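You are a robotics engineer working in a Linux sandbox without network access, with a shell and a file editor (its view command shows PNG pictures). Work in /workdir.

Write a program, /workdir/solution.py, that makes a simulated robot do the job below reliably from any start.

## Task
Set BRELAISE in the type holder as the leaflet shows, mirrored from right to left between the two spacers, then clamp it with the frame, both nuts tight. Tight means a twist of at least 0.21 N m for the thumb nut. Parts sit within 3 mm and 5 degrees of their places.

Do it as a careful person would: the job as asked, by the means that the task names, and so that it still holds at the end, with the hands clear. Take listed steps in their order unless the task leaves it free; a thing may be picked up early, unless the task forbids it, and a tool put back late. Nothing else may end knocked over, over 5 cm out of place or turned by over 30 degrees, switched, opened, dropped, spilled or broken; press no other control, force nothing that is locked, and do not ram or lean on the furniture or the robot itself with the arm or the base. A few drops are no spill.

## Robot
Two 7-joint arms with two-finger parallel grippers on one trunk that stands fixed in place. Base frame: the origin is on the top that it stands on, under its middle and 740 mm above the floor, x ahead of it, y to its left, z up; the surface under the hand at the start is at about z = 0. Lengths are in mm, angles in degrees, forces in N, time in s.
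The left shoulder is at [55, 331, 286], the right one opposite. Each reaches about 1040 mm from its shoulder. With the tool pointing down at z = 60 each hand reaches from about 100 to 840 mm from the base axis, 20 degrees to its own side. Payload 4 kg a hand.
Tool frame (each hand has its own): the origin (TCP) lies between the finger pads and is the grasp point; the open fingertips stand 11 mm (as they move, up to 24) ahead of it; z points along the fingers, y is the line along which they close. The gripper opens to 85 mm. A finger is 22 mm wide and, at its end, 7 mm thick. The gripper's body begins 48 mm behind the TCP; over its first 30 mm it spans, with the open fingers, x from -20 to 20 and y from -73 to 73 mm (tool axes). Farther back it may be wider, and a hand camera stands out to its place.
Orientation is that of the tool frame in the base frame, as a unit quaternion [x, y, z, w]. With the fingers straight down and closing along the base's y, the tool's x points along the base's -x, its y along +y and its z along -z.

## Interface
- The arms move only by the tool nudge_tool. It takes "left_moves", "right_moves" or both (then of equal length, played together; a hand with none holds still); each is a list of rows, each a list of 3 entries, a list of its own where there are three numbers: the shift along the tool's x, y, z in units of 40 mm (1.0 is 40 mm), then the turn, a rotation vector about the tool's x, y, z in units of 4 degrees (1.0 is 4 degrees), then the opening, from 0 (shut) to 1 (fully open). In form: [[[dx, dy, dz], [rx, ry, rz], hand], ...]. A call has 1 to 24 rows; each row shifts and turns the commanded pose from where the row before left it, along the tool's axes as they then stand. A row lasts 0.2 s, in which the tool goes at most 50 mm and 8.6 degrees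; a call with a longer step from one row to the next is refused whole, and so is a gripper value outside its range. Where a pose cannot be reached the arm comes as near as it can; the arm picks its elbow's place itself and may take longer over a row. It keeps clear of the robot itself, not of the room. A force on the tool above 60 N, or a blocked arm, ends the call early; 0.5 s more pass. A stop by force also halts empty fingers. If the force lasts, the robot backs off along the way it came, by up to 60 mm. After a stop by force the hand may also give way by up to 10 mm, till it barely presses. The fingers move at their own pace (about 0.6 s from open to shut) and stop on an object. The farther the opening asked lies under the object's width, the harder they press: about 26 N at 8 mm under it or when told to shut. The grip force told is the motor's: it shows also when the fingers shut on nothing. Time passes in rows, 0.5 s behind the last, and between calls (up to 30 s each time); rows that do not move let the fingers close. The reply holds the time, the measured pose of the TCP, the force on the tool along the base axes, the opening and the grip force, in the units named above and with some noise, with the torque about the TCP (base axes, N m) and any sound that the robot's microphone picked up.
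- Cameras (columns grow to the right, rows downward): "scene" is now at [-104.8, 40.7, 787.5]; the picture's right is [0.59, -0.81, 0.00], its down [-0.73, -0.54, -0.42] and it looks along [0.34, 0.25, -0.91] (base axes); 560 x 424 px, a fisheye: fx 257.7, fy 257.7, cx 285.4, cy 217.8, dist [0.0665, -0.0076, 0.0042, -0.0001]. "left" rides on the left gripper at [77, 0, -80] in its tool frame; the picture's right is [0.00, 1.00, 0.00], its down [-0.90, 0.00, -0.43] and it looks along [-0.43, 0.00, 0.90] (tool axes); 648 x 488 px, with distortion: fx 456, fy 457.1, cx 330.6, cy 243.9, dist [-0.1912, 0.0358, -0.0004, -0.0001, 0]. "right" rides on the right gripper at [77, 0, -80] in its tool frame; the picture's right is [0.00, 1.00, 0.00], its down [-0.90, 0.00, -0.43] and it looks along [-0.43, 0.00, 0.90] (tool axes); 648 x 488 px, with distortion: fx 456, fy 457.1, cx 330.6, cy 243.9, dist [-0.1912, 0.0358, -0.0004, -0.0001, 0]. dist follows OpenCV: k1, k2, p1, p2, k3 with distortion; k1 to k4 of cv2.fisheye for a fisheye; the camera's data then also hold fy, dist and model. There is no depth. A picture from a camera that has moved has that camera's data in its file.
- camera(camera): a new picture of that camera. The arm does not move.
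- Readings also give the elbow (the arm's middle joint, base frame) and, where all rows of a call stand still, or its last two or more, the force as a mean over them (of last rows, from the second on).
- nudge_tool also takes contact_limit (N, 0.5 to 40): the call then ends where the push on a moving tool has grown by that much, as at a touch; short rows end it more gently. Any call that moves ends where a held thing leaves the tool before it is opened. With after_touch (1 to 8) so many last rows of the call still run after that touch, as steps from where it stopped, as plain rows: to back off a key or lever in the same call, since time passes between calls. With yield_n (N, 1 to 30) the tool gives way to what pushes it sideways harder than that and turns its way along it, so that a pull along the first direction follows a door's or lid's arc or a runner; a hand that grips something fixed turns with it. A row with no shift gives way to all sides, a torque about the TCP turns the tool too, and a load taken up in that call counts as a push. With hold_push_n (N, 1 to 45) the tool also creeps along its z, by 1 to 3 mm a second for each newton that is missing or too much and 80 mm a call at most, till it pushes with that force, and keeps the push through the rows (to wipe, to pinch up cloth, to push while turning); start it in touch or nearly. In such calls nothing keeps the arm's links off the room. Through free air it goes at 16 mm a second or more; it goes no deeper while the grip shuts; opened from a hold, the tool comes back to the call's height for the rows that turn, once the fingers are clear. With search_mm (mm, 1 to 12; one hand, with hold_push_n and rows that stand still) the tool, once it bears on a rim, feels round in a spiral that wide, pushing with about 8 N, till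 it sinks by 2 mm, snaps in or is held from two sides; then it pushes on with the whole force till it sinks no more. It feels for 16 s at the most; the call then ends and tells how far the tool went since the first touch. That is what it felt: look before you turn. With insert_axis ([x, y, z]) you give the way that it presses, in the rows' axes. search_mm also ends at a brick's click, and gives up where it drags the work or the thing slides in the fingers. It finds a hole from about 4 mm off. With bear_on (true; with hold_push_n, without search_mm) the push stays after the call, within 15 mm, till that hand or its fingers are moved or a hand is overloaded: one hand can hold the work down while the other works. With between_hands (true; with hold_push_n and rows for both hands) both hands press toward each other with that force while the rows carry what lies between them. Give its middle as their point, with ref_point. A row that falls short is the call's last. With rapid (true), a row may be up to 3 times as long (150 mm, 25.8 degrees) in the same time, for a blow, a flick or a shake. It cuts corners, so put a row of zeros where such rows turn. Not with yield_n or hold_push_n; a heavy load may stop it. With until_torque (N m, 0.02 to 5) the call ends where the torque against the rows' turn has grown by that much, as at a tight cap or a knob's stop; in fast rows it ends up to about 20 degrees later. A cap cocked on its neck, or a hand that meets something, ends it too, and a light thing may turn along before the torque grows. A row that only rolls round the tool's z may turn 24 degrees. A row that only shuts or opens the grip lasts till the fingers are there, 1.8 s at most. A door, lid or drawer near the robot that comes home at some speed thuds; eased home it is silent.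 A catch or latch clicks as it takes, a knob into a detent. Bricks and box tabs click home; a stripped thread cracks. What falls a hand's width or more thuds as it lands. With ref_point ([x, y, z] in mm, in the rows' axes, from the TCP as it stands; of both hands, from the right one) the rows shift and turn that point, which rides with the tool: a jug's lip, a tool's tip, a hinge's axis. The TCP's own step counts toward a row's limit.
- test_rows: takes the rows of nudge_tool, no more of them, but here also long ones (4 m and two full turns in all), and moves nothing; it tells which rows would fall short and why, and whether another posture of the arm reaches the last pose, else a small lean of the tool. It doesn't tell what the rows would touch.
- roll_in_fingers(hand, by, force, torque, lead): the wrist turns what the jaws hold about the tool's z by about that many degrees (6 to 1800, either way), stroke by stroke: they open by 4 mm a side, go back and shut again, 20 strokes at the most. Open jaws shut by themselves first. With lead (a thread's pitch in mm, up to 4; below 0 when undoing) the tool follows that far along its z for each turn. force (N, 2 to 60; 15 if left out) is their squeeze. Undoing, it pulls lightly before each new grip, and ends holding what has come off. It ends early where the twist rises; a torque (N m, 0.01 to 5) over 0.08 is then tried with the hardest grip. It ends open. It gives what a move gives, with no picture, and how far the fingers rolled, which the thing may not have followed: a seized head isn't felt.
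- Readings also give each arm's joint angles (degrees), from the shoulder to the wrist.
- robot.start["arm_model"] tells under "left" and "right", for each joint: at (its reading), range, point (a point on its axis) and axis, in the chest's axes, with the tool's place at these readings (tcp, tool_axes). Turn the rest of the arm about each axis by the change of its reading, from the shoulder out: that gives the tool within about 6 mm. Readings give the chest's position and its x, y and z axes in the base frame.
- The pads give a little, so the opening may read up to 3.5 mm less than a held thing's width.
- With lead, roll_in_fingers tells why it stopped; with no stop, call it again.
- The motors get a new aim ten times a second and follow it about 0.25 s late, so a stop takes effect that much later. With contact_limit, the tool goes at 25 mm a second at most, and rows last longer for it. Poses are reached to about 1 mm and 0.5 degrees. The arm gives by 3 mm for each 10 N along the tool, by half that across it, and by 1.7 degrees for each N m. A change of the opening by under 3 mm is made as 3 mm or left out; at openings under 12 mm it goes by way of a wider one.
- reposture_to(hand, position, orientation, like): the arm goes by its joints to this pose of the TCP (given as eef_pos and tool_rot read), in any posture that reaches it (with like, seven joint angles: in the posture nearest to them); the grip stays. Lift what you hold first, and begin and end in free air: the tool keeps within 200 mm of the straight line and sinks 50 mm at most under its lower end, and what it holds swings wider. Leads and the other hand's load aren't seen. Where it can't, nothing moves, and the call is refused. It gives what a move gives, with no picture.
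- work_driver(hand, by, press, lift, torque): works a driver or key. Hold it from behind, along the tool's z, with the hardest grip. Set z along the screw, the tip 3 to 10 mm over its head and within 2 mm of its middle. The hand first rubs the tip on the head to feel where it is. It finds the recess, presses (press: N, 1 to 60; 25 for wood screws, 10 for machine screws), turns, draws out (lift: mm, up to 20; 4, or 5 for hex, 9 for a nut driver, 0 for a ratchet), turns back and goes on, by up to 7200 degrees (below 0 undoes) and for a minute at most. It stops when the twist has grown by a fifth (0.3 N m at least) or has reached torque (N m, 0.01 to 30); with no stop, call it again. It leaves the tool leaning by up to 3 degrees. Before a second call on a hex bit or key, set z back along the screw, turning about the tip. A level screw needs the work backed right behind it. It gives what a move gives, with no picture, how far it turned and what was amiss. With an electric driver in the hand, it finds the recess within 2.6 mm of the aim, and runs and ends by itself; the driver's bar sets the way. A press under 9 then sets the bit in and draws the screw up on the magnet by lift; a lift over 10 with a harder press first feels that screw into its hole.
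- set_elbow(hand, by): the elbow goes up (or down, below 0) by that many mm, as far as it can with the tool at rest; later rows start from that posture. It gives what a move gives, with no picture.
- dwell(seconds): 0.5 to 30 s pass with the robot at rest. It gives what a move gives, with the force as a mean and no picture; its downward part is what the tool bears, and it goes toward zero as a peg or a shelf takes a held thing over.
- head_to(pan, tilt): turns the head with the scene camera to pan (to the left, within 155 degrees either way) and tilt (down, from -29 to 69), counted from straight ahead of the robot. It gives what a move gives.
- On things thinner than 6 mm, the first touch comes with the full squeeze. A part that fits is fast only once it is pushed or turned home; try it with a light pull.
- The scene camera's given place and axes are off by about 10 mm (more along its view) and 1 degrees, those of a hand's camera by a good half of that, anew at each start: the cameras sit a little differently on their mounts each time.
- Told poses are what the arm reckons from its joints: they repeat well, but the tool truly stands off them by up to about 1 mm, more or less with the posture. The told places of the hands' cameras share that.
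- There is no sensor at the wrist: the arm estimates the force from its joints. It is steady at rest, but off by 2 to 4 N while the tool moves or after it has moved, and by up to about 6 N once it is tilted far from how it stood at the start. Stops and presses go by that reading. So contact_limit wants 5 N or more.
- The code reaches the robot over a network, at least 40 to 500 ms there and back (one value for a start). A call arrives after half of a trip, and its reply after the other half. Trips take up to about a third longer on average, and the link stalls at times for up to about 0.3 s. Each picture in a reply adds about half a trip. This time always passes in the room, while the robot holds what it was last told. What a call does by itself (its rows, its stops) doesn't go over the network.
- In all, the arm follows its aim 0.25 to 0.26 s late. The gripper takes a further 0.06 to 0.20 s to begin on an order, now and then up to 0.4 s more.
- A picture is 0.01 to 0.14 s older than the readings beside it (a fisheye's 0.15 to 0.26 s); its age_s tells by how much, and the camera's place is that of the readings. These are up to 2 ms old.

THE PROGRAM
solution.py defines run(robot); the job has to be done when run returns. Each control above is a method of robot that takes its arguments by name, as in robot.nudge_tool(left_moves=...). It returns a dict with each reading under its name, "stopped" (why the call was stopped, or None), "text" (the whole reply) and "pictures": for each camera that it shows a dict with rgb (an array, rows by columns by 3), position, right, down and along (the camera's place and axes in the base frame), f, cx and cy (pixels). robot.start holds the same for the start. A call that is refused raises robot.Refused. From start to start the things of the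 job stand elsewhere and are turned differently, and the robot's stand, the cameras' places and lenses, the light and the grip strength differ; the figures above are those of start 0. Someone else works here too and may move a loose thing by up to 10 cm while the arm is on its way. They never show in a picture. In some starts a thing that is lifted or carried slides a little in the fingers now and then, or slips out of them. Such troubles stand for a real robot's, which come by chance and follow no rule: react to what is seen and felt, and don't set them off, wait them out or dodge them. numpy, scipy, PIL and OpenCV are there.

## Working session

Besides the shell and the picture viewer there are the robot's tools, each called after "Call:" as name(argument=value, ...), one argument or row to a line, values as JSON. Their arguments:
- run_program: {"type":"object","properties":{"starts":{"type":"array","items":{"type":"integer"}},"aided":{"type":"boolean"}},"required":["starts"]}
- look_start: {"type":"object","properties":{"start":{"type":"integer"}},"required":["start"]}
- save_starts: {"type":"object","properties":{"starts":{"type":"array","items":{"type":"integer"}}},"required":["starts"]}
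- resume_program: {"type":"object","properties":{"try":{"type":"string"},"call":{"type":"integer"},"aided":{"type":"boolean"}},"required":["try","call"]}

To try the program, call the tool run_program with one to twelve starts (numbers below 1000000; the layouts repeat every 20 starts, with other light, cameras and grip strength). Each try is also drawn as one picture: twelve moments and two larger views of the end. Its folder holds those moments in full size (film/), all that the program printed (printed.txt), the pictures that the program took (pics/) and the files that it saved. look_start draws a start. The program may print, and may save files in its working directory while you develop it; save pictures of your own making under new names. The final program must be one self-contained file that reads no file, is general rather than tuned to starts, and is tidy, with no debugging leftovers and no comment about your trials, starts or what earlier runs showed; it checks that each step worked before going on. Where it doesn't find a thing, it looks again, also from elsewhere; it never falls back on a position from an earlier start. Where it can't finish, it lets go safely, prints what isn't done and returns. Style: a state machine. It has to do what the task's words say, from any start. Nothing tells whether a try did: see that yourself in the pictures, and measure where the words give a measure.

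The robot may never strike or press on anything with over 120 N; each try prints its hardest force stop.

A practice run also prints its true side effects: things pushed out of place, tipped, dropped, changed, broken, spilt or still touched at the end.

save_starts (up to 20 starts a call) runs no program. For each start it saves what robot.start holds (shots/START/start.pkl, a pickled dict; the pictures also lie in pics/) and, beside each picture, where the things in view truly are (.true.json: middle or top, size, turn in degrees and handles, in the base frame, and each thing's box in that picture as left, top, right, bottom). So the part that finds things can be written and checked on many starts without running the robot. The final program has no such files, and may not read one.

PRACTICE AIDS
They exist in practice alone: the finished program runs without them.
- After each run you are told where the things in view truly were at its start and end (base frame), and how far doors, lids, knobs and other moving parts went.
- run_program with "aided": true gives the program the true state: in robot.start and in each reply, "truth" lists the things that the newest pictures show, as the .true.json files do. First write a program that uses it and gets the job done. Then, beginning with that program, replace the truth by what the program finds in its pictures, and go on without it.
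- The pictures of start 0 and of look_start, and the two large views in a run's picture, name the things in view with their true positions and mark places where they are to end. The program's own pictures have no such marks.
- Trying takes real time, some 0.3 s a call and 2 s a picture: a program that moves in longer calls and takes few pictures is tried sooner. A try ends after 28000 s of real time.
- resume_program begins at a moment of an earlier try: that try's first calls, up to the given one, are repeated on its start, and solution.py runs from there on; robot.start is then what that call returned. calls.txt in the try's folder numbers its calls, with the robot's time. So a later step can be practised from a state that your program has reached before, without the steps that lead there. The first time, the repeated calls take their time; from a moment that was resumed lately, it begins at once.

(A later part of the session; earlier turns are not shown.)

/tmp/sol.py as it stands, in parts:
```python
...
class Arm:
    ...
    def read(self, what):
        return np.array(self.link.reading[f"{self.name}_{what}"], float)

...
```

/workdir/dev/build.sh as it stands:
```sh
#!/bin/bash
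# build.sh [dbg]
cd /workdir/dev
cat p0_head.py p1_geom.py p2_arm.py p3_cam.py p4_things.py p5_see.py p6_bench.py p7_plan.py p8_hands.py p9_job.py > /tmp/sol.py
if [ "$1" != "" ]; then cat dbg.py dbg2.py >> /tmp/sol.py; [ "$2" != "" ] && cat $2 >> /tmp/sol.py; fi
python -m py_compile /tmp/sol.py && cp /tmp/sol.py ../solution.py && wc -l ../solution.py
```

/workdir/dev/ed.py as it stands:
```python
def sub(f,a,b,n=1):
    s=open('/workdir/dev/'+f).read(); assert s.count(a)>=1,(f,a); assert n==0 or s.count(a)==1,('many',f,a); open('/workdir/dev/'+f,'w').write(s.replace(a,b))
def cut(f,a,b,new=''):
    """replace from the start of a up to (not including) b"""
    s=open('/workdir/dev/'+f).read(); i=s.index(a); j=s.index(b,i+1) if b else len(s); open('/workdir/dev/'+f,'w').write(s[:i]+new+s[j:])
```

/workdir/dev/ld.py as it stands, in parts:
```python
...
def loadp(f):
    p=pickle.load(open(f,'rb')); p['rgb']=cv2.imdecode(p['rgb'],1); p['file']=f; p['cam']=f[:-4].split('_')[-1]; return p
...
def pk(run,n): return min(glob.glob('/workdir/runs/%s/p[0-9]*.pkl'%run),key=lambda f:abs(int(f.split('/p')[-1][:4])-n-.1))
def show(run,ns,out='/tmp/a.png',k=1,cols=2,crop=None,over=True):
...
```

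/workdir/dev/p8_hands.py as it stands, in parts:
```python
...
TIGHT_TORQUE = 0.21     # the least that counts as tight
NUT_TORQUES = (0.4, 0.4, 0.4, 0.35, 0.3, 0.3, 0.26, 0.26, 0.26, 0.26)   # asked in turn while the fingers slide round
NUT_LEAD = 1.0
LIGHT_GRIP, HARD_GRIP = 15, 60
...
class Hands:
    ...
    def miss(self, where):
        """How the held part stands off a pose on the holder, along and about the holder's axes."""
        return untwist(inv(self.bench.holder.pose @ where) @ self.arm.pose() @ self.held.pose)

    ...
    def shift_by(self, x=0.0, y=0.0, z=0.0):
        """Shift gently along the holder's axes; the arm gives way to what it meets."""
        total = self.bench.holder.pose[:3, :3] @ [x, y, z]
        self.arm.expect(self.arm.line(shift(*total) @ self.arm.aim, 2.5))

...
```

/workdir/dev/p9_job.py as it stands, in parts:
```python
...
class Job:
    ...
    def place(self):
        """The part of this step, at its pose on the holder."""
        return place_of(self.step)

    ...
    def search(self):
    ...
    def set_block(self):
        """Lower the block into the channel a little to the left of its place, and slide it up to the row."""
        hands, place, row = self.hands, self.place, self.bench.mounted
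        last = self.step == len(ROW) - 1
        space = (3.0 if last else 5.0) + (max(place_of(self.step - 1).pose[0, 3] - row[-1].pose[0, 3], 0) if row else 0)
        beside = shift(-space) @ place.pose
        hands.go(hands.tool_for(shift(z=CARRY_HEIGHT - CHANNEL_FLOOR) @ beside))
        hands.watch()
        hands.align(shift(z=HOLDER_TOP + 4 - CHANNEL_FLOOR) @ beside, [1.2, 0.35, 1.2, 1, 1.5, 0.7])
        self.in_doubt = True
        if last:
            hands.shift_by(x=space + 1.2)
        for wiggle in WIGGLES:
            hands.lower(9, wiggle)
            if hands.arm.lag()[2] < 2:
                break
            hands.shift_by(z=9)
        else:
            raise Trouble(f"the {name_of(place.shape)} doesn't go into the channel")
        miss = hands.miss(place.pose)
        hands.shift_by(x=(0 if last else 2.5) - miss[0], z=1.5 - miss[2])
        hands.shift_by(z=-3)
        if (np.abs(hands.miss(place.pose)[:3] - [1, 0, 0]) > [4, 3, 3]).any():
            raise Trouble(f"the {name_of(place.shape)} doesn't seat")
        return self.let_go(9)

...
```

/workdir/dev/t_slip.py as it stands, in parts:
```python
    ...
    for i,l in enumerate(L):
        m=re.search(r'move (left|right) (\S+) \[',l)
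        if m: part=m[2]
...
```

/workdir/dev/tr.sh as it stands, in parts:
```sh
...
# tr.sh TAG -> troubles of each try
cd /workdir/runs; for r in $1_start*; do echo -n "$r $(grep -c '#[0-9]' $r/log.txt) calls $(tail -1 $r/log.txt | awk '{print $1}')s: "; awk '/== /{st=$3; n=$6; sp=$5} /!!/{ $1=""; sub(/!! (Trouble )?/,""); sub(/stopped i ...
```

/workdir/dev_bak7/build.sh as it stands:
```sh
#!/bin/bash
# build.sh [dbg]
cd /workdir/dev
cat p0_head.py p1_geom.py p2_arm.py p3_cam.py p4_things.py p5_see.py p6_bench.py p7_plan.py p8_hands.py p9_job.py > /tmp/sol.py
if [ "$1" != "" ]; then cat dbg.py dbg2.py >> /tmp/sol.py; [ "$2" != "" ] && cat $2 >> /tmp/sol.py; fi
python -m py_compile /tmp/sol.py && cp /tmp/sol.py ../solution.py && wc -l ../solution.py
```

```bash
cd /workdir/runs; grep " roll " 026_start113/log.txt | grep STOP | grep -v "torque asked" | cut -c1-420; echo; grep -n '!!' 026_start108/log.txt 026_start113/log.txt | cut -c1-200; cat ../dev/lg.sh; n=$(grep -n "doesn't seat" 026_start108/log.txt | head -1 | cut -d: -f1); sed -n "$((n-32)),$((n+75))p" 026_start108/log.txt | sed -e 's/J \[[^]]*\]//' | cut -c1-170
```

```text
2894 #444 t1813 roll l 0 {'by': 1440, 'force': 60, 'torque': 0.4, 'lead': 1.0} [197.2, 118.5, 71.6] F [1.9, 1.5, 0.2] w 0.0 J [28, 26, -36, 139, 39, 24, 15] STOP the grip shut on nothing ['fingers rolled: 708.0', 'strokes: 5', 'stopped: the grip shut on nothing']

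026_start108/log.txt:311: 643 !! Trouble the letter S doesn't seat
026_start108/log.txt:361: 969 !! Trouble the letter I isn't in its place
026_start113/log.txt:523:1097 !! Trouble the left hand was stopped: out of reach
#!/bin/bash
# lg.sh RUN FROM TO  -> compact log between call numbers
awk -v a=$2 -v b=$3 '{ if (match($0,/#[0-9]+/)) n=substr($0,RSTART+1,RLENGTH-1)+0; if (n>=a && n<=b) print }' /workdir/runs/$1/log.txt | sed -E 's/^ *[0-9]+ //; s/ J \[[^]]*\]//; s/  +/ /g' | grep -v '^#[0-9]* camera' | cut -c1-${4:-190}
 539 == CHOOSE step 7 @162
 543 #163 t379 nudge r 17  [232.1, 375.5, 263.6] F [2.1, 0.2, 1.7] w 85.2   
 544 #164 camera right
 556    holder [207.96 -82.35] 91.74 d [-0.  0.  0.]  loose STEs?f?P h1
 556 == CHOOSE step 7 @164
 556    move right S [176.4  298.47  11.51] yaw -90 mounts True tilt 24 open 37 cost 101
 556 == APPROACH step 7 @164
 564 #165 t390 nudge r 24  [178.7, 292.8, 99.8] F [2.7, 0.2, 0.4] w 36.8   
 565 #166 t392 nudge r 5  [176.7, 272.9, 85.9] F [2.7, -1.9, -0.5] w 36.8   
 567 #167 t394 reposture r 0  [176.8, 273.8, 86.9] F [2.1, -2.1, 0.2] w 36.8   
 568 #168 camera right
 579    holder [207.96 -82.35] 91.74 d [-0.  0.  0.]  loose STEs?f?P h1
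 579 == GRASP step 7 @168
 582 #169 t399 nudge r 2  [177.7, 283.2, 65.4] F [1.7, 0.2, 0.5] w 36.8   
 583 #170 t402 nudge r 7 {'contact_limit': 10} [177.4, 296.7, 36.2] F [4.1, 0.3, 1.4] w 36.8   
 584 #171 t403 nudge r 1  [177.3, 296.7, 36.9] F [3.4, 0.2, 3.0] w 24.1   
 586 #172 t405 nudge r 5  [176.3, 296.7, 92.4] F [2.6, -0.7, -2.5] w 24.1   
 586 == SET_BLOCK step 7 @172
 593 #173 t411 nudge r 24  [208.5, -53.6, 88.0] F [0.7, -1.2, -0.5] w 24.1   
 595 #174 t413 nudge r 7  [209.0, -127.4, 92.3] F [0.1, -0.3, 0.0] w 24.1   
 597 #175 t416 reposture r 0  [209.7, -128.1, 92.8] F [0.2, -4.5, 0.4] w 24.1   
 599 #176 camera right
 612    holder [208.1 -80.9] 91.80 d [ 1.44 -0.19  0.06]  loose TEs?f?P h3 held d [ 0.02  0.01 -0.12 -0.02  0.01 -0.06]
 617 #177 t421 nudge r 3  [209.7, -126.4, 66.6] F [0.6, -1.8, 1.8] w 24.1   
 619 #178 camera right
 633    holder [208.29 -80.33] 91.50 d [ 0.56 -0.21 -0.3 ]  loose TEs?f?P h3 held d [-0.06  0.01 -0.02  0.05 -0.02 -0.03]
 633    miss [-0.29 -0.08  0.47  0.29 -0.05  0.42] aim-pose [-0.18 -0.28 -0.42]
 638 #179 t428 nudge r 4  [209.7, -127.4, 57.4] F [-0.2, -1.1, 0.6] w 24.1   
 638    miss [-7.08 -0.06  4.47  0.29 -0.05  0.42] aim-pose [-0.18  0.72 -0.22]
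 641 #180 t430 nudge r 5  [209.2, -123.0, 54.7] F [0.8, -10.6, 3.5] w 24.1   
 643 #181 t431 nudge r 2  [209.0, -123.1, 53.0] F [0.8, -10.6, 8.3] w 24.1   
 643    miss [-3.29  0.51  0.1   0.24  0.78  0.1 ] aim-pose [ 0.27  5.99 -1.79]
 643 !! Trouble the letter S doesn't seat
 643 == RECOVER step 7 @181
 645 #182 t432 nudge r 3  [209.0, -123.0, 53.0] F [0.8, -10.5, 8.3] w 24.1   
 648 #183 t434 nudge r 3  [208.8, -117.2, 90.5] F [-1.0, -2.4, 0.4] w 24.1   
 649 #184 camera right
 663    holder [207.78 -79.84] 91.76 d [0.51 0.5  0.26]  loose f?TEs?P h3 held d [ 0.06 -0.01 -0.08 -0.05  0.02  0.15]
 663 == SET_DOWN step 7 @184
 671 #185 t442 nudge r 10  [319.8, -38.2, 92.5] F [1.2, -1.2, 0.6] w 24.1   
 673 #186 camera right
 682    holder [207.78 -79.84] 91.76 d [0. 0. 0.]  loose f?TEs?P h5 held d [ 0.05  0.01 -0.05 -0.05  0.03 -0.06]
 687 #187 t448 nudge r 4  [319.3, -38.2, 50.3] F [2.3, -2.2, 0.4] w 24.1   
 690 #188 t450 nudge r 6 {'contact_limit': 8} [319.3, -38.1, 36.6] F [0.2, -0.9, 2.5] w 24.1  STOP stopped in row 6 (right hand): the force on the tool changed by as much
 691 #189 t452 nudge r 3  [319.2, -38.0, 36.6] F [0.5, -0.9, 2.3] w 36.4   
 693 #190 t453 nudge r 4  [313.5, -15.7, 87.3] F [0.8, -0.3, 0.8] w 36.4   
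 694 #191 camera right
 700    holder [207.78 -79.84] 91.76 d [0. 0. 0.]  loose Sf?TEs?P h5
 700 == CHOOSE step 7 @191
 700 == INSPECT step 7 @191
 705 #192 t462 nudge r 15  [265.1, -80.1, 179.5] F [2.3, -1.3, 1.7] w 85.2   
 706 #193 camera right
 721    holder [208.84 -81.43] 91.76 d [-1.62 -1.02  0.01]  loose f?STEs?P h6
 728 #194 t472 nudge r 24  [150.8, -75.6, 179.2] F [0.7, -1.1, 2.0] w 85.2   
 730 #195 t473 nudge r 1  [150.9, -75.5, 179.3] F [0.7, -1.1, 2.0] w 85.2   
 731 #196 t475 reposture r 0  [151.1, -76.3, 180.1] F [-0.9, -1.5, 1.1] w 85.2   
 732 #197 camera right
 742    holder [208.34 -83.06] 91.76 d [-1.62  0.55  0.  ]  loose Sf?TEs?P h7
 747 #198 t484 nudge r 15  [210.0, -22.9, 179.7] F [-0.5, -1.1, -0.2] w 85.2   
 748 #199 camera right
 765    holder [207.88 -83.18] 91.73 d [-0.1   0.46 -0.04]  loose SfTEs?P h8
 765    mounted spacer [-1.5  0.2 -0.1 -0.  -0.  -0.7]
 765    mounted B [-1.5  0.4  0.1 -0.1  0.  -0.9]
 765    mounted R [-1.7  0.9  0.1  0.   0.   0.1]
 765    mounted E [-1.3  0.3  0.1 -0.1  0.  -1. ]
 766    mounted L [-1.3  0.7  0.1  0.   0.  -0.7]
 766    mounted A [-1.4  0.7  0.1  0.   0.  -0.1]
 766    mounted I NO
 876    identify 12 [208. -83.  22.] -> None TRUE [('letter l', [208.0, -75.0, 28.0], 0)] 109s
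 898 #200 t519 nudge r 20  [223.9, -136.9, 141.3] F [2.9, -1.0, -0.8] w 85.2   
 900 #201 t522 reposture r 0  [223.9, -136.9, 140.8] F [3.1, -1.6, 0.4] w 85.2   
 901 #202 camera right
 917    holder [208.32 -83.14] 91.73 d [ 0.03 -0.44  0.01]  loose s?SfTEP h9
 924 #203 t533 nudge r 24  [181.9, -115.0, 141.4] F [1.7, -0.5, 1.7] w 85.2   
 925 #204 t534 nudge r 1  [182.0, -115.1, 141.4] F [1.8, -0.5, 1.8] w 85.2   
 926 #205 t536 reposture r 0  [182.3, -114.9, 142.1] F [-0.1, -1.2, 1.1] w 85.2   
 927 #206 camera right
 944    holder [208.46 -83.26] 91.78 d [-0.13 -0.13  0.05]  loose Sfs?TEP h10
 950 #207 t545 nudge r 13  [236.2, -96.0, 140.7] F [1.9, -2.5, 0.9] w 85.2   
 951 #208 camera right
 968    holder [208.23 -82.34] 91.77 d [ 0.93  0.19 -0.02]  loose fSs?TEP h10
 969    mounted I NO
 969 !! Trouble the letter I isn't in its place
 969 == RECOVER step 6 @208
 973 #209 t552 nudge r 3  [236.1, -95.9, 140.6] F [1.8, -2.5, 0.8] w 85.2   
 975 #210 t554 nudge r 4  [236.1, -95.9, 140.6] F [1.9, -2.6, 0.9] w 85.2   
 976 #211 camera right
 997    holder [208.18 -82.  ] 91.75 d [ 0.34  0.04 -0.01]  loose fSs?TEP h2
 997 == CHOOSE step 6 @211
 997 == INSPECT step 6 @211
1005 #212 t565 nudge r 24  [239.5, -122.6, 180.6] F [3.7, -1.0, 0.6] w 85.2   
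1006 #213 t567 nudge r 3  [239.7, -122.7, 181.4] F [2.8, -1.4, -0.9] w 85.2   
1009 #214 t570 reposture r 0  [239.8, -123.5, 181.9] F [2.3, -0.4, -1.1] w 85.2   
1010 #215 camera right
1017    holder [208.27 -82.49] 91.84 d [-0.49 -0.07  0.09]  loose SPs?fTE h2
1023 #216 t579 nudge r 24  [175.4, -108.7, 171.3] F [-0.5, 0.5, 0.8] w 85.2   
1025 #217 t582 nudge r 11  [155.3, -75.1, 180.9] F [1.0, -1.2, 1.5] w 85.2   
1028 #218 t585 reposture r 0  [155.5, -75.3, 181.0] F [-0.1, -0.1, 0.6] w 85.2   
1029 #219 camera right
1038    holder [208.46 -82.87] 91.59 d [-0.39 -0.18 -0.25]  loose SfPs?TE h3
1044 #220 t593 nudge r 15  [250.4, -42.9, 179.0] F [2.0, -1.6, 1.6] w 85.2   
1045 #221 camera right
1067    holder [207.94 -82.99] 91.80 d [-0.11  0.52  0.21]  loose fSPs?TE h4
1067    mounted spacer [-0.4 -0.2 -0.1  0.   0.   0.3]
1068    mounted B [-0.1 -0.3 -0.   0.  -0.   0.2]
1068    mounted R [ 0.1  0.1  0.1 -0.1 -0.   0.2]
1069    mounted E [ 0.3 -0.1  0.   0.  -0.   0.3]
1069    mounted L [-0.2  0.2 -0.  -0.  -0.   0. ]
```

```bash
cd /workdir/dev; ./lg.sh 026_start108 140 163 170; cat > /tmp/t.py <<'E'
from ld import *
for n in (150,156,160,162,176,178,184,193,202,221,230,240,250):
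    p=loadp(pk('026_start108',n)); print(p['file'][-14:],[(q['name'][:8],q['centre'],q['yaw'],q['tilt']) for q in p['truth'] if any(w in q['name'] for w in ('letter i','letter a','letter s'))])
show('026_start108',[162,178,202,208],cols=2,over=False)
E
python - < /tmp/t.py; ./lg.sh 026_start108 221 275 150 | grep -v "nudge\|reposture"
```

```text
#140 t324 nudge r 2 [208.2, -95.6, 54.0] F [4.2, -8.6, 5.8] w 24.1 
 miss [-1.87 0.49 0.14 -0.11 0.59 0.23] aim-pose [ 0.28 4.06 -1.85]
#141 t326 nudge r 3 [208.2, -95.6, 54.0] F [1.8, -0.6, 1.6] w 33.1 
#142 t328 nudge r 4 [208.6, -91.7, 107.8] F [2.7, -1.8, 0.5] w 33.1 
== CHECK step 6 @142
 holder [208.17 -82.63] 91.73 d [-1.29 0.13 0.16] loose TEs?P h0
 mounted A [-0.8 0.4 0. 0. 0. -0.3]
== CHOOSE step 6 @143
== SEARCH step 6 @143
#144 t333 nudge r 10 [237.8, 136.2, 240.5] F [2.6, -1.2, -1.1] w 85.2 
 holder [207.98 -82.89] 91.74 d [-0.26 0.19 0.01] loose TEIPs? h1
== CHOOSE step 6 @145
 move right I [131. 254.48 11.5 ] yaw -15 mounts True tilt 16 open 37 cost 51
== APPROACH step 6 @145
#146 t340 nudge r 20 [143.5, 251.4, 89.3] F [3.9, -0.3, 0.3] w 36.8 
 holder [207.98 -82.89] 91.74 d [ 0. 0. -0.] loose TSIEPs? h1
== GRASP step 6 @147
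#148 t343 nudge r 2 [136.8, 252.1, 67.0] F [2.8, 0.8, 0.4] w 36.8 
#149 t345 nudge r 7 {'contact_limit': 10} [127.6, 254.7, 35.8] F [3.2, -2.2, 0.6] w 36.8 
#150 t347 nudge r 1 [128.2, 255.0, 36.4] F [3.8, -1.0, 0.9] w 24.1 
#151 t348 nudge r 5 [128.0, 254.6, 92.8] F [2.6, -0.3, -0.6] w 24.1 
== SET_BLOCK step 6 @151
#152 t354 nudge r 21 [208.9, -118.1, 92.0] F [-0.2, -0.6, -0.3] w 24.1 
 holder [208.02 -80.84] 91.73 d [ 2.05 -0.1 -0.01] loose f?TSEPs? h2 held d [ 0.18 -0.01 0.06 -0.37 0.03 0.17]
#154 t359 nudge r 3 [209.4, -116.2, 65.6] F [0.7, -1.5, 0.9] w 24.1 
 holder [207.98 -80.95] 91.46 d [-0.11 0.05 -0.27] loose f?TSEPs? h2 held d [-0.02 0.01 -0.06 -0.07 0. -0.07]
 miss [-0.13 -0.42 -0.19 -0.15 0. 0.16] aim-pose [-0.13 0.23 0.25]
#156 t363 nudge r 1 [209.3, -116.2, 65.8] F [0.6, -1.5, 0.7] w 24.1 
 miss [-0.13 -0.32 0.01 -0.15 0. 0.16] aim-pose [-0.26 0.32 0.19]
#157 t365 nudge r 4 [208.9, -116.5, 56.5] F [-0.1, -1.8, -0.1] w 24.1 
 miss [-6.18 0.09 3.91 -0.15 0. 0.16] aim-pose [0.14 0.62 0.49]
#158 t366 nudge r 4 [209.1, -112.8, 54.0] F [1.3, -8.5, 3.3] w 24.1 
#159 t368 nudge r 2 [208.9, -112.5, 52.6] F [0.0, -8.5, 6.6] w 24.1 
 miss [-2.66 -0.06 -0.02 -0.22 0.75 0.17] aim-pose [-0.08 5.29 -1.02]
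#160 t370 nudge r 3 [208.9, -112.7, 52.5] F [-1.2, 0.2, 1.2] w 33.1 
#161 t371 nudge r 4 [208.8, -91.9, 104.3] F [0.7, -1.6, 0.0] w 33.1 
== CHECK step 7 @161
 holder [207.96 -82.35] 91.74 d [-1.39 0.06 0.28] loose f?TSEPs? h2
 mounted I [-0.8 0.2 -0. 0. 0. -0.1]
== CHOOSE step 7 @162
#163 t379 nudge r 17 [232.1, 375.5, 263.6] F [2.1, 0.2, 1.7] w 85.2 
0153_right.pkl [('letter a', [208.0, -94.0, 28.0], 92.0, 0), ('letter i', [209.0, -115.0, 67.0], -89.0, 0), ('letter s', [177.0, 298.0, 12.0], 92.0, 0)]
0155_right.pkl [('letter a', [208.0, -94.0, 28.0], 92.0, 0), ('letter i', [209.0, -114.0, 41.0], -89.0, 0), ('letter s', [177.0, 298.0, 12.0], 92.0, 0)]
0162_right.pkl [('letter a', [208.0, -94.0, 28.0], 92.0, 0), ('letter i', [209.0, -110.0, 28.0], -88.0, 0), ('letter s', [177.0, 298.0, 12.0], 92.0, 0)]
0162_right.pkl [('letter a', [208.0, -94.0, 28.0], 92.0, 0), ('letter i', [209.0, -110.0, 28.0], -88.0, 0), ('letter s', [177.0, 298.0, 12.0], 92.0, 0)]
0176_right.pkl [('letter a', [208.0, -94.0, 28.0], 92.0, 0), ('letter i', [209.0, -110.0, 28.0], -88.0, 0), ('letter s', [210.0, -130.0, 68.0], -88.0, 0)]
0178_right.pkl [('letter a', [208.0, -94.0, 28.0], 92.0, 0), ('letter i', [209.0, -110.0, 28.0], -88.0, 0), ('letter s', [210.0, -128.0, 41.0], -88.0, 0)]
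0184_right.pkl [('letter a', [208.0, -94.0, 28.0], 92.0, 0), ('letter i', [210.0, -116.0, 28.0], -87.0, 46), ('letter s', [209.0, -119.0, 65.0], -88.0, 0)]
0193_right.pkl [('letter a', [208.0, -94.0, 28.0], 92.0, 0), ('letter i', [210.0, -116.0, 28.0], -87.0, 46), ('letter s', [320.0, -39.0, 12.0], -75.0, 0)]
0202_right.pkl [('letter a', [208.0, -94.0, 28.0], 92.0, 0), ('letter i', [210.0, -116.0, 28.0], -87.0, 46), ('letter s', [320.0, -39.0, 12.0], -75.0, 0)]
0221_right.pkl [('letter a', [208.0, -94.0, 28.0], 92.0, 0), ('letter i', [210.0, -116.0, 28.0], -87.0, 46), ('letter s', [320.0, -39.0, 12.0], -75.0, 0)]
0230_right.pkl [('letter a', [208.0, -94.0, 28.0], 92.0, 0), ('letter i', [210.0, -116.0, 28.0], -87.0, 46), ('letter s', [320.0, -39.0, 12.0], -75.0, 0)]
0241_right.pkl [('letter a', [208.0, -94.0, 28.0], 92.0, 0), ('letter i', [399.0, 20.0, 6.0], 150.0, 90), ('letter s', [320.0, -39.0, 12.0], -75.0, 0)]
0250_right.pkl [('letter a', [208.0, -94.0, 28.0], 92.0, 0), ('letter i', [399.0, 20.0, 6.0], 150.0, 90), ('letter s', [320.0, -39.0, 12.0], -75.0, 0)]
 holder [207.94 -82.99] 91.80 d [-0.11 0.52 0.21] loose fSPs?TE h4
 mounted spacer [-0.4 -0.2 -0.1 0. 0. 0.3]
 mounted B [-0.1 -0.3 -0. 0. -0. 0.2]
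 mounted R [ 0.1 0.1 0.1 -0.1 -0. 0.2]
 mounted E [ 0.3 -0.1 0. 0. -0. 0.3]
 mounted L [-0.2 0.2 -0. -0. -0. 0. ]
 mounted A [-0.3 0.3 0. 0. 0. 0.2]
== STUDY step 6 @221
 holder [208.1 -83.1] 91.81 d [-0.11 -0.16 0.01] loose fSPs?TE h6
 holder [208.57 -82.92] 91.85 d [ 0.17 -0.48 0.04] loose SfPs?TE h6
 holder [208.07 -83.11] 91.73 d [-0.17 0.51 -0.12] loose fSPs?TE h7
 identify 1 [ 209. -119. 16.] -> block17 [207 -120 32] tilt 14 TRUE [('letter i', [210.0, -116.0, 28.0], 46)] 26s
== CHOOSE step 6 @228
 move right block [ 206.95 -119.61 32.31] yaw -88 mounts False tilt 19 open 37 cost 153
== APPROACH step 6 @228
 holder [208.16 -83. ] 91.71 d [ 0.11 -0.1 -0.02] loose f(b)SPs?TE h7
== GRASP step 6 @230
== SET_DOWN step 6 @234
 holder [208.16 -83. ] 91.71 d [ 0. 0. -0.] loose SfPs?TE h8 held d [ 0. 0. 0. 0. -0. 0.]
 holder [208.16 -83. ] 91.71 d [ 0. 0. -0.] loose SbfPs?TE h8
== CHOOSE step 6 @241
== INSPECT step 6 @241
 holder [208.22 -82.64] 91.85 d [ 0.35 -0.07 0.14] loose fSbPs?TE h8
 holder [208.64 -83.07] 91.89 d [-0.44 -0.41 0.04] loose PSbEfs?T h8
 holder [207.74 -83.55] 91.71 d [-0.45 0.91 -0.18] loose SfPbEs?T h9
 mounted spacer [-0.2 -0.3 -0. 0. 0. -0.3]
 mounted B [ 0.2 -0. 0.1 -0. 0. -0.1]
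 mounted R [ 0.3 0.5 0.1 -0. -0. -0.2]
 mounted E [ 0.3 0.1 0.1 -0. -0. 0.2]
 mounted L [ 0.1 0.4 0.1 -0. -0. 0.1]
 mounted A [ 0. 0.5 0.1 -0. -0. 0.1]
== CHOOSE step 6 @250
== SEARCH step 6 @250
 holder [207.74 -83.55] 91.71 d [ 0. 0. -0.] loose SbfPEs?T h10
== CHOOSE step 6 @252
== SEARCH step 6 @252
 holder [208.01 -83.08] 91.75 d [ 0.46 -0.28 0.04] loose SbfPEs?T h12
== CHOOSE step 6 @254
== SEARCH step 6 @254
 holder [208.01 -83.08] 91.75 d [0. 0. 0.] loose fn?SbPEs?T h12
== CHOOSE step 6 @257
== SEARCH step 6 @257
 holder [208.01 -83.08] 91.75 d [0. 0. 0.] loose TEPs?(s)?fn?Sb h13
== CHOOSE step 6 @259
== SEARCH step 6 @259
== STUDY step 6 @259
 holder [207.93 -83.25] 91.74 d [-0.16 0.09 -0.01] loose Sfn?bTEPs?(s)? h13
 holder [208. -82.77] 91.66 d [ 0.47 -0.09 -0.08] loose PSEs?fn?bT(s)? h14
 holder [208. -82.77] 91.66 d [0. 0. 0.] loose S(b)?PEs?fn?T(s)? h14
 identify 1 [316. -11. 0.] -> None TRUE [] 1s
== CHOOSE step 6 @266
== STUDY step 6 @266
 holder [208. -82.77] 91.66 d [0. 0. 0.] loose S(b)?PEs?fn?T(s)? h14
 holder [208. -82.77] 91.66 d [0. 0. 0.] loose P(b)?SEs?fn?T(s)? h14
 holder [208. -82.77] 91.66 d [0. 0. 0.] loose S(b)?PEs?fn?T(s)? h15
 identify 1 [398. 20. 0.] -> block12.5 [398 21 6] tilt 89 TRUE [('letter i', [399.0, 20.0, 6.0], 90)] 2s
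== CHOOSE step 6 @273
 move right block [398.44 20.8 5.68] yaw 136 mounts False tilt 17 open 43 cost 243
== APPROACH step 6 @273
 holder [208. -82.77] 91.66 d [0. 0. 0.] loose S(b)PEs?fn?T(s)? h15
== GRASP step 6 @275
```

View /tmp/a.png

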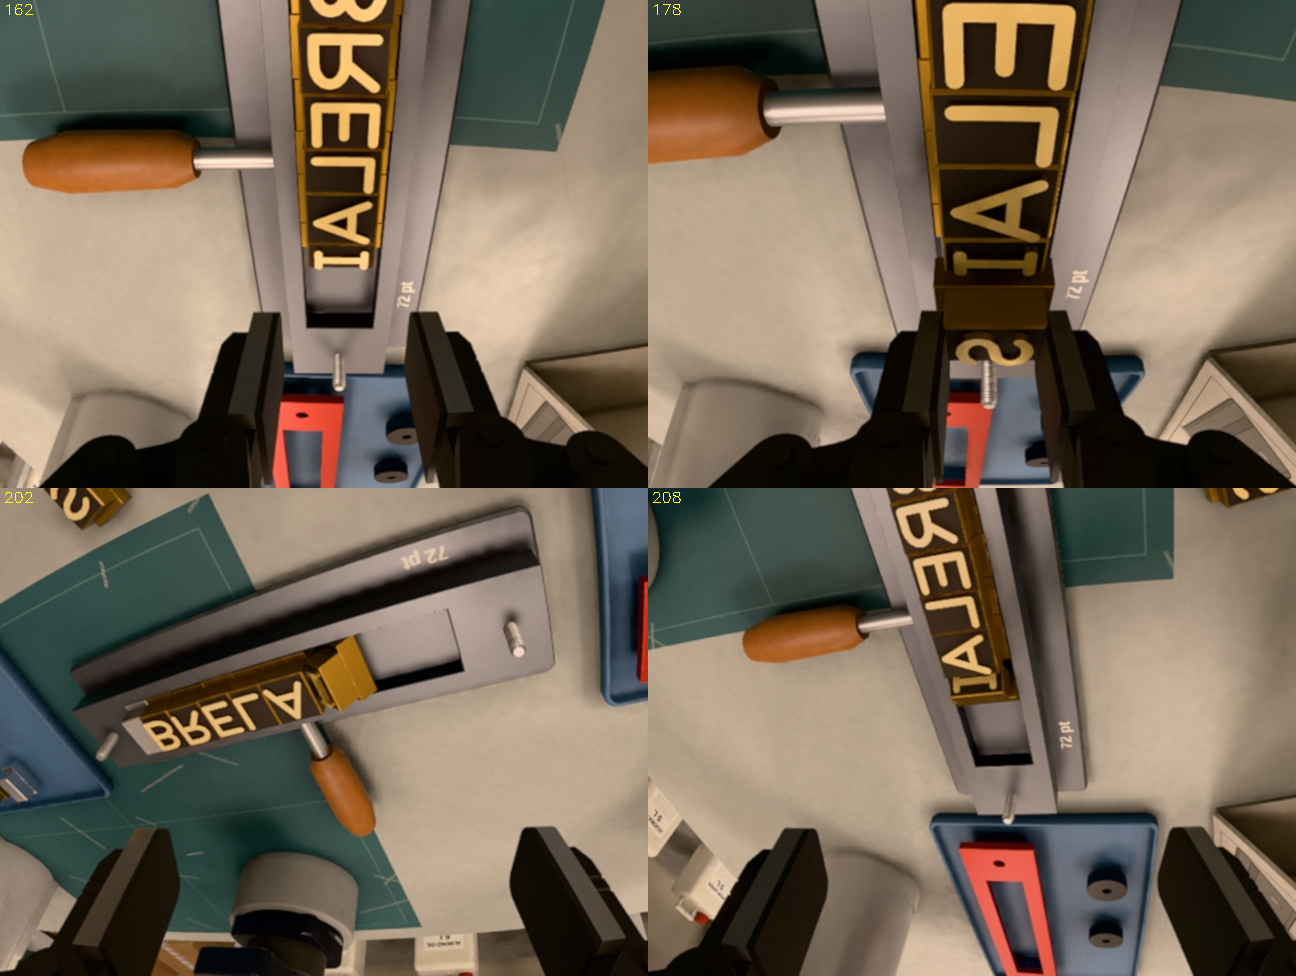

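```bash
cd /workdir/dev; cat > /tmp/t.py <<'E'
import glob,re,numpy as np
np.set_printoptions(suppress=True,linewidth=200,precision=2)
by={};n_low={}
for d in sorted(glob.glob('/workdir/runs/02[3-6]_start*')):
    L=open(d+'/log.txt').read().split('\n'); cur=None
    for l in L:
        m=re.search(r'== (\w+) step (\d+)',l)
        if m:
            if cur and cur[1] and m[1] in('CHECK',) or cur and cur[2]:
                by.setdefault(cur[0],[]).append((cur[1][-1],cur[1][-2],len(cur[1]),d[-12:]))
            cur=[int(m[2]),[],False] if m[1]=='SET_BLOCK' else None
        elif cur and ' miss ' in l: cur[1].append([float(v) for v in re.search(r'\[([^\]]*)\]',l)[1].split()])
        elif cur and "doesn't seat" in l: cur[2]=True
for s in sorted(by):
    a=np.array([b[0] for b in by[s]]); 
    print(s,len(a),'x pct',np.percentile(a[:,0],[0,5,50,95,100]),'y',np.abs(a[:,1]).max(),'z',a[:,2].min(),a[:,2].max(),'worst',[b[3] for b in by[s] if b[0][0]<-2.3])
E
python - < /tmp/t.py; grep -c "doesn't go into" ../runs/02[3-6]*/printed.txt | grep -v ":0"; cat ../runs/02[3-6]*/printed.txt | sed -E 's/row [0-9]+//; s/(left|right)/X/g; s/letter [A-Z]/letter/' | sort | uniq -c | sort -rn | cut -c1-170; grep -n "def shift_by" -B2 -A28 p8_hands.py; grep -n "def rise" -A14 p8_hands.py
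```

```text
0 48 x pct [-1.28 -0.93 -0.08  0.71  0.85] y 0.96 z -0.67 1.95 worst []
1 48 x pct [-0.68 -0.3   0.18  1.44  2.13] y 0.61 z -0.34 2.91 worst []
2 48 x pct [-0.82 -0.46  0.23  1.83  1.9 ] y 0.63 z -0.39 0.82 worst []
3 48 x pct [-0.83 -0.43  0.49  2.5   2.61] y 0.89 z -0.27 0.77 worst []
4 48 x pct [-2.88 -2.4  -0.41  1.85  2.7 ] y 0.63 z -0.24 1.82 worst ['/023_start85', '/023_start89', '024_start101', '026_start115']
5 48 x pct [-2.75 -1.87 -1.15  0.96  1.91] y 0.78 z -0.19 1.21 worst ['/023_start83']
6 49 x pct [-2.66 -2.1  -0.27  0.67  1.7 ] y 0.82 z -0.37 1.43 worst ['/023_start88', '025_start108', '026_start108']
7 49 x pct [-3.29 -1.91  0.05  0.64  0.94] y 0.54 z -0.51 1.81 worst ['026_start108']
8 48 x pct [-0.26 -0.07  0.61  1.17  1.39] y 0.76 z -0.25 1.52 worst []
9 48 x pct [-0.66 -0.19  0.26  0.9   1.19] y 0.73 z -1.12 1.29 worst []
     11 GRASP: the X hand was stopped: stopped in  (X hand): the held thing X the tool; the commanded pose is now the measured one
      9 SET_BLOCK: the X hand was stopped: stopped in  (X hand): the held thing X the tool; the commanded pose is now the measured one
      7 GRASP: the fingers missed the letter
      3 STUDY: the X hand was stopped: out of reach
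      3 SET_DOWN: the X hand was stopped: out of reach
      3 GRASP: the fingers missed the spacer
      2 Not done: the nut isn't mounted
      2 GRASP: the fingers met something beside the letter
      1 START_NUT: the X hand was stopped: stopped in  (X hand): the held thing X the tool; the commanded pose is now the measured one
      1 SET_DOWN: the X hand was stopped: stopped in  (X hand): the held thing X the tool; the commanded pose is now the measured one
      1 SET_BLOCK: the letter has slipped out of the fingers
      1 SET_BLOCK: the letter doesn't seat
      1 Not done: the frame isn't mounted
      1 INSPECT: the letter isn't in its place
197-            self.arm.move(goal @ twist(-0.7 * miss) @ inv(goal) @ self.arm.aim)
198-
199:    def shift_by(self, x=0.0, y=0.0, z=0.0):
200-        """Shift gently along the holder's axes; the arm gives way to what it meets."""
201-        total = self.bench.holder.pose[:3, :3] @ [x, y, z]
202-        self.arm.expect(self.arm.line(shift(*total) @ self.arm.aim, 2.5))
203-
204-    def lower(self, depth, wiggle):
205-        """Go straight down, or down a helix of this radius to feel for a close fit."""
206-        count, start = int(np.ceil(depth / (0.35 if wiggle else 2.5))), self.arm.aim
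207-        helix = [shift(wiggle * np.cos(k), wiggle * np.sin(k), -depth * k / count) @ start for k in range(1, count)]
208-        self.arm.expect(self.arm.follow(helix + [shift(z=-depth) @ start]))
209-
210-    def roll(self, degrees, grip=LIGHT_GRIP, torque=NUT_TORQUES[0]):
211-        """Turn a nut clockwise with the fingers. Returns whether the twist rose to about that torque."""
212-        arm = self.arm
213-        reply = self.link.call("roll_in_fingers", hand=arm.name, by=degrees, force=grip, torque=torque, lead=NUT_LEAD)
214-        arm.aim, arm.opening = arm.pose(), arm.width()
215-        why = reply["stopped"] or ""
216-        slipped = re.search(r"at about ([\d.]+) N m", why)
217-        return "torque asked" in why or bool(slipped) and float(slipped[1]) > max(0.8 * torque, 1.2 * TIGHT_TORQUE)
218-
219-    def release(self, spare):
220-        """Open the fingers a little and draw back along them."""
221-        arm = self.arm
222-        arm.grip(arm.width() + spare, 3)
223-        self.hold(None)
224-        why = arm.line(arm.aim @ shift(z=-HOVER), step=14)
225-        arm.expect(why != "out of reach" and why)
226-
227-    def retreat(self):
43:    def rise(self, arm):
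44-        """Go straight up into the clear, as far as the arm can."""
45-        tool = self.aloft(arm, arm.aim)
46-        why = arm.line(tool, step=14) if tool[2, 3] > arm.aim[2, 3] + 1 else None
47-        arm.expect(why != "out of reach" and why)
48-
49-    def go(self, tool, arm=None):
50-        """Rise, travel and come down to a pose."""
51-        arm = arm or self.arm
52-        distance, angle = gap(arm.aim, tool)
53-        if distance > 20 or angle > 12:
54-            self.rise(arm)
55-            arm.travel(self.aloft(arm, tool), self.bench.boxes(extra=[UNSEEN_PARTS]))
56-        arm.move(tool)
57-
```

```bash
cd /workdir; cp -r dev dev_bak8; cd dev; cat > /tmp/e.py <<'E'
from ed import sub
sub('p9_job.py','''        hands.shift_by(x=(0 if last else 2.5) - miss[0], z=1.5 - miss[2])
        hands.shift_by(z=-3)
        if (np.abs(hands.miss(place.pose)[:3] - [1, 0, 0]) > [4, 3, 3]).any():
            raise''','''        slide = (0 if last else 2.5) - miss[0]
        hands.shift_by(x=slide, z=1.5 - miss[2])
        hands.shift_by(z=-3)
        if (np.abs(hands.miss(place.pose)[:3]) > [5.5, 3, 4.5]).any():
            hands.shift_by(x=-slide)
            raise''')
sub('p8_hands.py','''NUT_TORQUES = (0.4, 0.4, 0.4, 0.35, 0.3, 0.3, 0.26, 0.26, 0.26, 0.26)   # asked in turn while the fingers slide round
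''','''NUT_TORQUES = (0.4, 0.4, 0.35, 0.3, 0.3, 0.3, 0.26, 0.26, 0.26)     # asked for in turn while the fingers slide round
''')
E
python - < /tmp/e.py; ./build.sh; python unused.py; for r in $(grep -l "out of reach" ../runs/02[3-6]*/printed.txt); do d=$(dirname $r); echo "== $d"; n=$(grep -n '!!.*out of reach' $d/log.txt | head -1 | cut -d: -f1); sed -n "$((n-5)),$((n+8))p" $d/log.txt | sed -E 's/^ *[0-9]+ //' | cut -c1-200; done
```

```text
2860 ../solution.py
never loaded: ['_', '__init__', 'approach', 'check', 'choose', 'finish', 'inspect', 'lay_frame', 'recover', 'set_block', 'set_down', 'start_nut', 'tighten']
undefined: set()
long: []
== ../runs/023_start81
#89 t220 nudge l 5  [374.8, -98.9, 84.2] F [-0.1, -0.4, -0.1] w 30.0 J [66, 37, 2, 108, 50, 24, 85]  
== SET_DOWN step 1 @89
#90 t225 reposture l 0  [419.9, -107.2, 91.3] F [2.0, 0.4, 1.0] w 30.0 J [45, 36, -1, 114, 59, -5, 36]  
#91 reposture_to REFUSED it found no way there; nothing moved
#92 reposture_to REFUSED it found no way there; nothing moved
!! Trouble the left hand was stopped: out of reach
== RECOVER step 1 @92
#93 t226 nudge l 3  [420.0, -107.3, 91.3] F [1.8, 0.4, 1.0] w 30.0 J [45, 36, -1, 114, 59, -5, 36]  
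#94 camera left
   holder [ 224.64 -188.23] -85.19 d [0. 0. 0.]  loose s?RPLTb?b?b?f?Ss? h4 held d [ 0.  0.  0. -0.  0.  0.]
== SET_DOWN step 1 @94
#95 reposture_to REFUSED it found no way there; nothing moved
#96 reposture_to REFUSED it found no way there; nothing moved
!! Trouble the left hand was stopped: out of reach
== ../runs/023_start84
== SET_DOWN step 4 @144
#145 t335 reposture r 0  [433.7, 48.6, 111.0] F [1.3, -1.1, -1.5] w 29.9 J [43, 33, 1, 103, -10, 27, -51]  
#146 t339 reposture r 0  [524.8, 55.1, 255.3] F [-0.9, -0.6, -1.8] w 29.9 J [41, 21, 0, 118, -18, -14, -99]  
#147 reposture_to REFUSED it found no way there; nothing moved
#148 reposture_to REFUSED it found no way there; nothing moved
!! Trouble the right hand was stopped: out of reach
== RECOVER step 4 @148
#149 t340 nudge r 3  [524.9, 55.1, 255.3] F [-1.0, -0.5, -1.9] w 29.9 J [41, 21, 0, 118, -18, -14, -99]  
#150 camera right
   holder [ 182.17 -129.17] -96.25 d [ 0. -0. -0.]  loose STIs?EAP(s)? h2 held d [ 0.12  0.04  0.13  0.12  0.02 -0.17]
== SET_DOWN step 4 @150
#151 t345 nudge r 20  [403.5, 35.7, 79.3] F [-0.1, -0.9, -0.6] w 29.9 J [100, 51, 44, 130, -25, -20, -36]  
#152 t348 reposture r 0  [404.0, 36.0, 78.8] F [0.4, -2.3, -0.4] w 29.9 J [68, 42, 0, 129, -58, -44, 7]  
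#153 t349 nudge r 1  [404.2, 35.6, 79.2] F [0.6, -2.0, -0.2] w 29.9 J [69, 42, 0, 129, -59, -44, 8]  
== ../runs/024_start94
#840 t2527 reposture l 0  [88.5, 472.1, 98.8] F [-0.1, -0.3, 2.1] w 85.2 J [-109, 29, 1, 135, -19, 50, 88]  
#841 camera left
   holder [ 192.38 -171.32] -85.01 d [0. 0. 0.]  loose TP(s)? h2
#842 t2531 nudge l 24  [123.4, 415.6, 125.0] F [-0.7, 1.4, 0.8] w 85.2 J [-69, 24, -18, 134, 5, 56, 85]  ["left hand out of reach, approached as far as the arm can: row 13 (row 13: the arm would meet 
#843 reposture_to REFUSED it found no way there; nothing moved
!! Trouble the left hand was stopped: out of reach
== RECOVER step 10 @843
#844 t2533 nudge l 3  [123.4, 415.6, 124.9] F [-0.7, 1.4, 0.9] w 85.2 J [-69, 24, -17, 134, 5, 56, 85]  
#845 t2534 nudge l 4  [123.4, 415.6, 124.9] F [-0.9, 1.4, 1.0] w 85.2 J [-69, 24, -17, 134, 5, 56, 85]  
#846 camera left
   holder [ 192.38 -171.32] -85.01 d [0. 0. 0.]  loose TP(s)? h2
== CHOOSE step 10 @846
== SEARCH step 10 @846
== STUDY step 10 @846
== ../runs/026_start113
#300 camera left
   holder [196.53  12.25] -90.44 d [-0.  0. -0.]  loose n?n?TP h1
#301 reposture_to REFUSED it found no way there; nothing moved
#302 reposture_to REFUSED it found no way there; nothing moved
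#303 reposture_to REFUSED it found no way there; nothing moved
!! Trouble the left hand was stopped: out of reach
== RECOVER step 11 @303
#304 t724 nudge l 3  [276.8, -252.4, 110.5] F [0.2, 0.3, 0.2] w 85.0 J [-97, -57, -127, 70, -62, 76, -25]  
#305 t726 nudge l 2  [275.5, -252.3, 129.8] F [1.2, -1.1, 2.1] w 85.0 J [-96, -56, -126, 69, -61, 78, -27]  
#306 t735 reposture l 0  [254.9, -195.1, 329.9] F [1.8, -1.5, 0.9] w 85.0 J [68, 36, -1, 51, 1, 92, 0]  
#307 t736 nudge l 4  [254.9, -195.1, 330.1] F [1.8, -1.6, 0.9] w 85.0 J [68, 35, -1, 51, 1, 92, 0]  
#308 camera left
   holder [196.53  12.25] -90.44 d [-0.  0. -0.]  loose n?n?TP h3
== CHOOSE step 11 @308
```

```bash
cd /workdir; grep -n -i -E "truth|pickle|open\(|imwrite|imread|debug|todo|start [0-9]|trial|earlier run|practice" solution.py | head; sed -n 1,40p solution.py; grep -n "print(" solution.py; md5sum solution.py
```

```text
"""Set BRELAISE in the foil type holder, clamp it with the frame and tighten both thumb nuts."""

import re
from collections import Counter
from dataclasses import dataclass, replace
from enum import Enum, auto
from functools import cached_property, lru_cache
from itertools import product
from operator import itemgetter

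import cv2
import numpy as np
from numpy.linalg import inv, norm
from scipy.spatial.distance import cdist
from scipy.spatial.transform import Rotation

# ---------------------------------------------------------------------------------------------
# Poses (4 x 4 matrices, mm and degrees)
# ---------------------------------------------------------------------------------------------

X, Y, Z = 0, 1, 2


def turn(axis, degrees):
    """Pose, or array of poses, turned about one axis."""
    angle = np.radians(np.asarray(degrees, float))
    out = np.zeros(angle.shape + (4, 4))
    i, j = (axis + 1) % 3, (axis + 2) % 3
    out[..., axis, axis] = out[..., 3, 3] = 1
    out[..., i, i] = out[..., j, j] = np.cos(angle)
    out[..., j, i] = np.sin(angle)
    out[..., i, j] = -np.sin(angle)
    return out


def shift(x=0.0, y=0.0, z=0.0):
    out = np.eye(4)
    out[:3, 3] = x, y, z
    return out

2503:                print(f"{state.name}: {trouble}")
2845:            print(f"Not done: the {name_of(shape)} isn't mounted")
2847:            print("Not done: a nut isn't tight")
b51c8e57293b1390228f65aa559dfa08  solution.py
```

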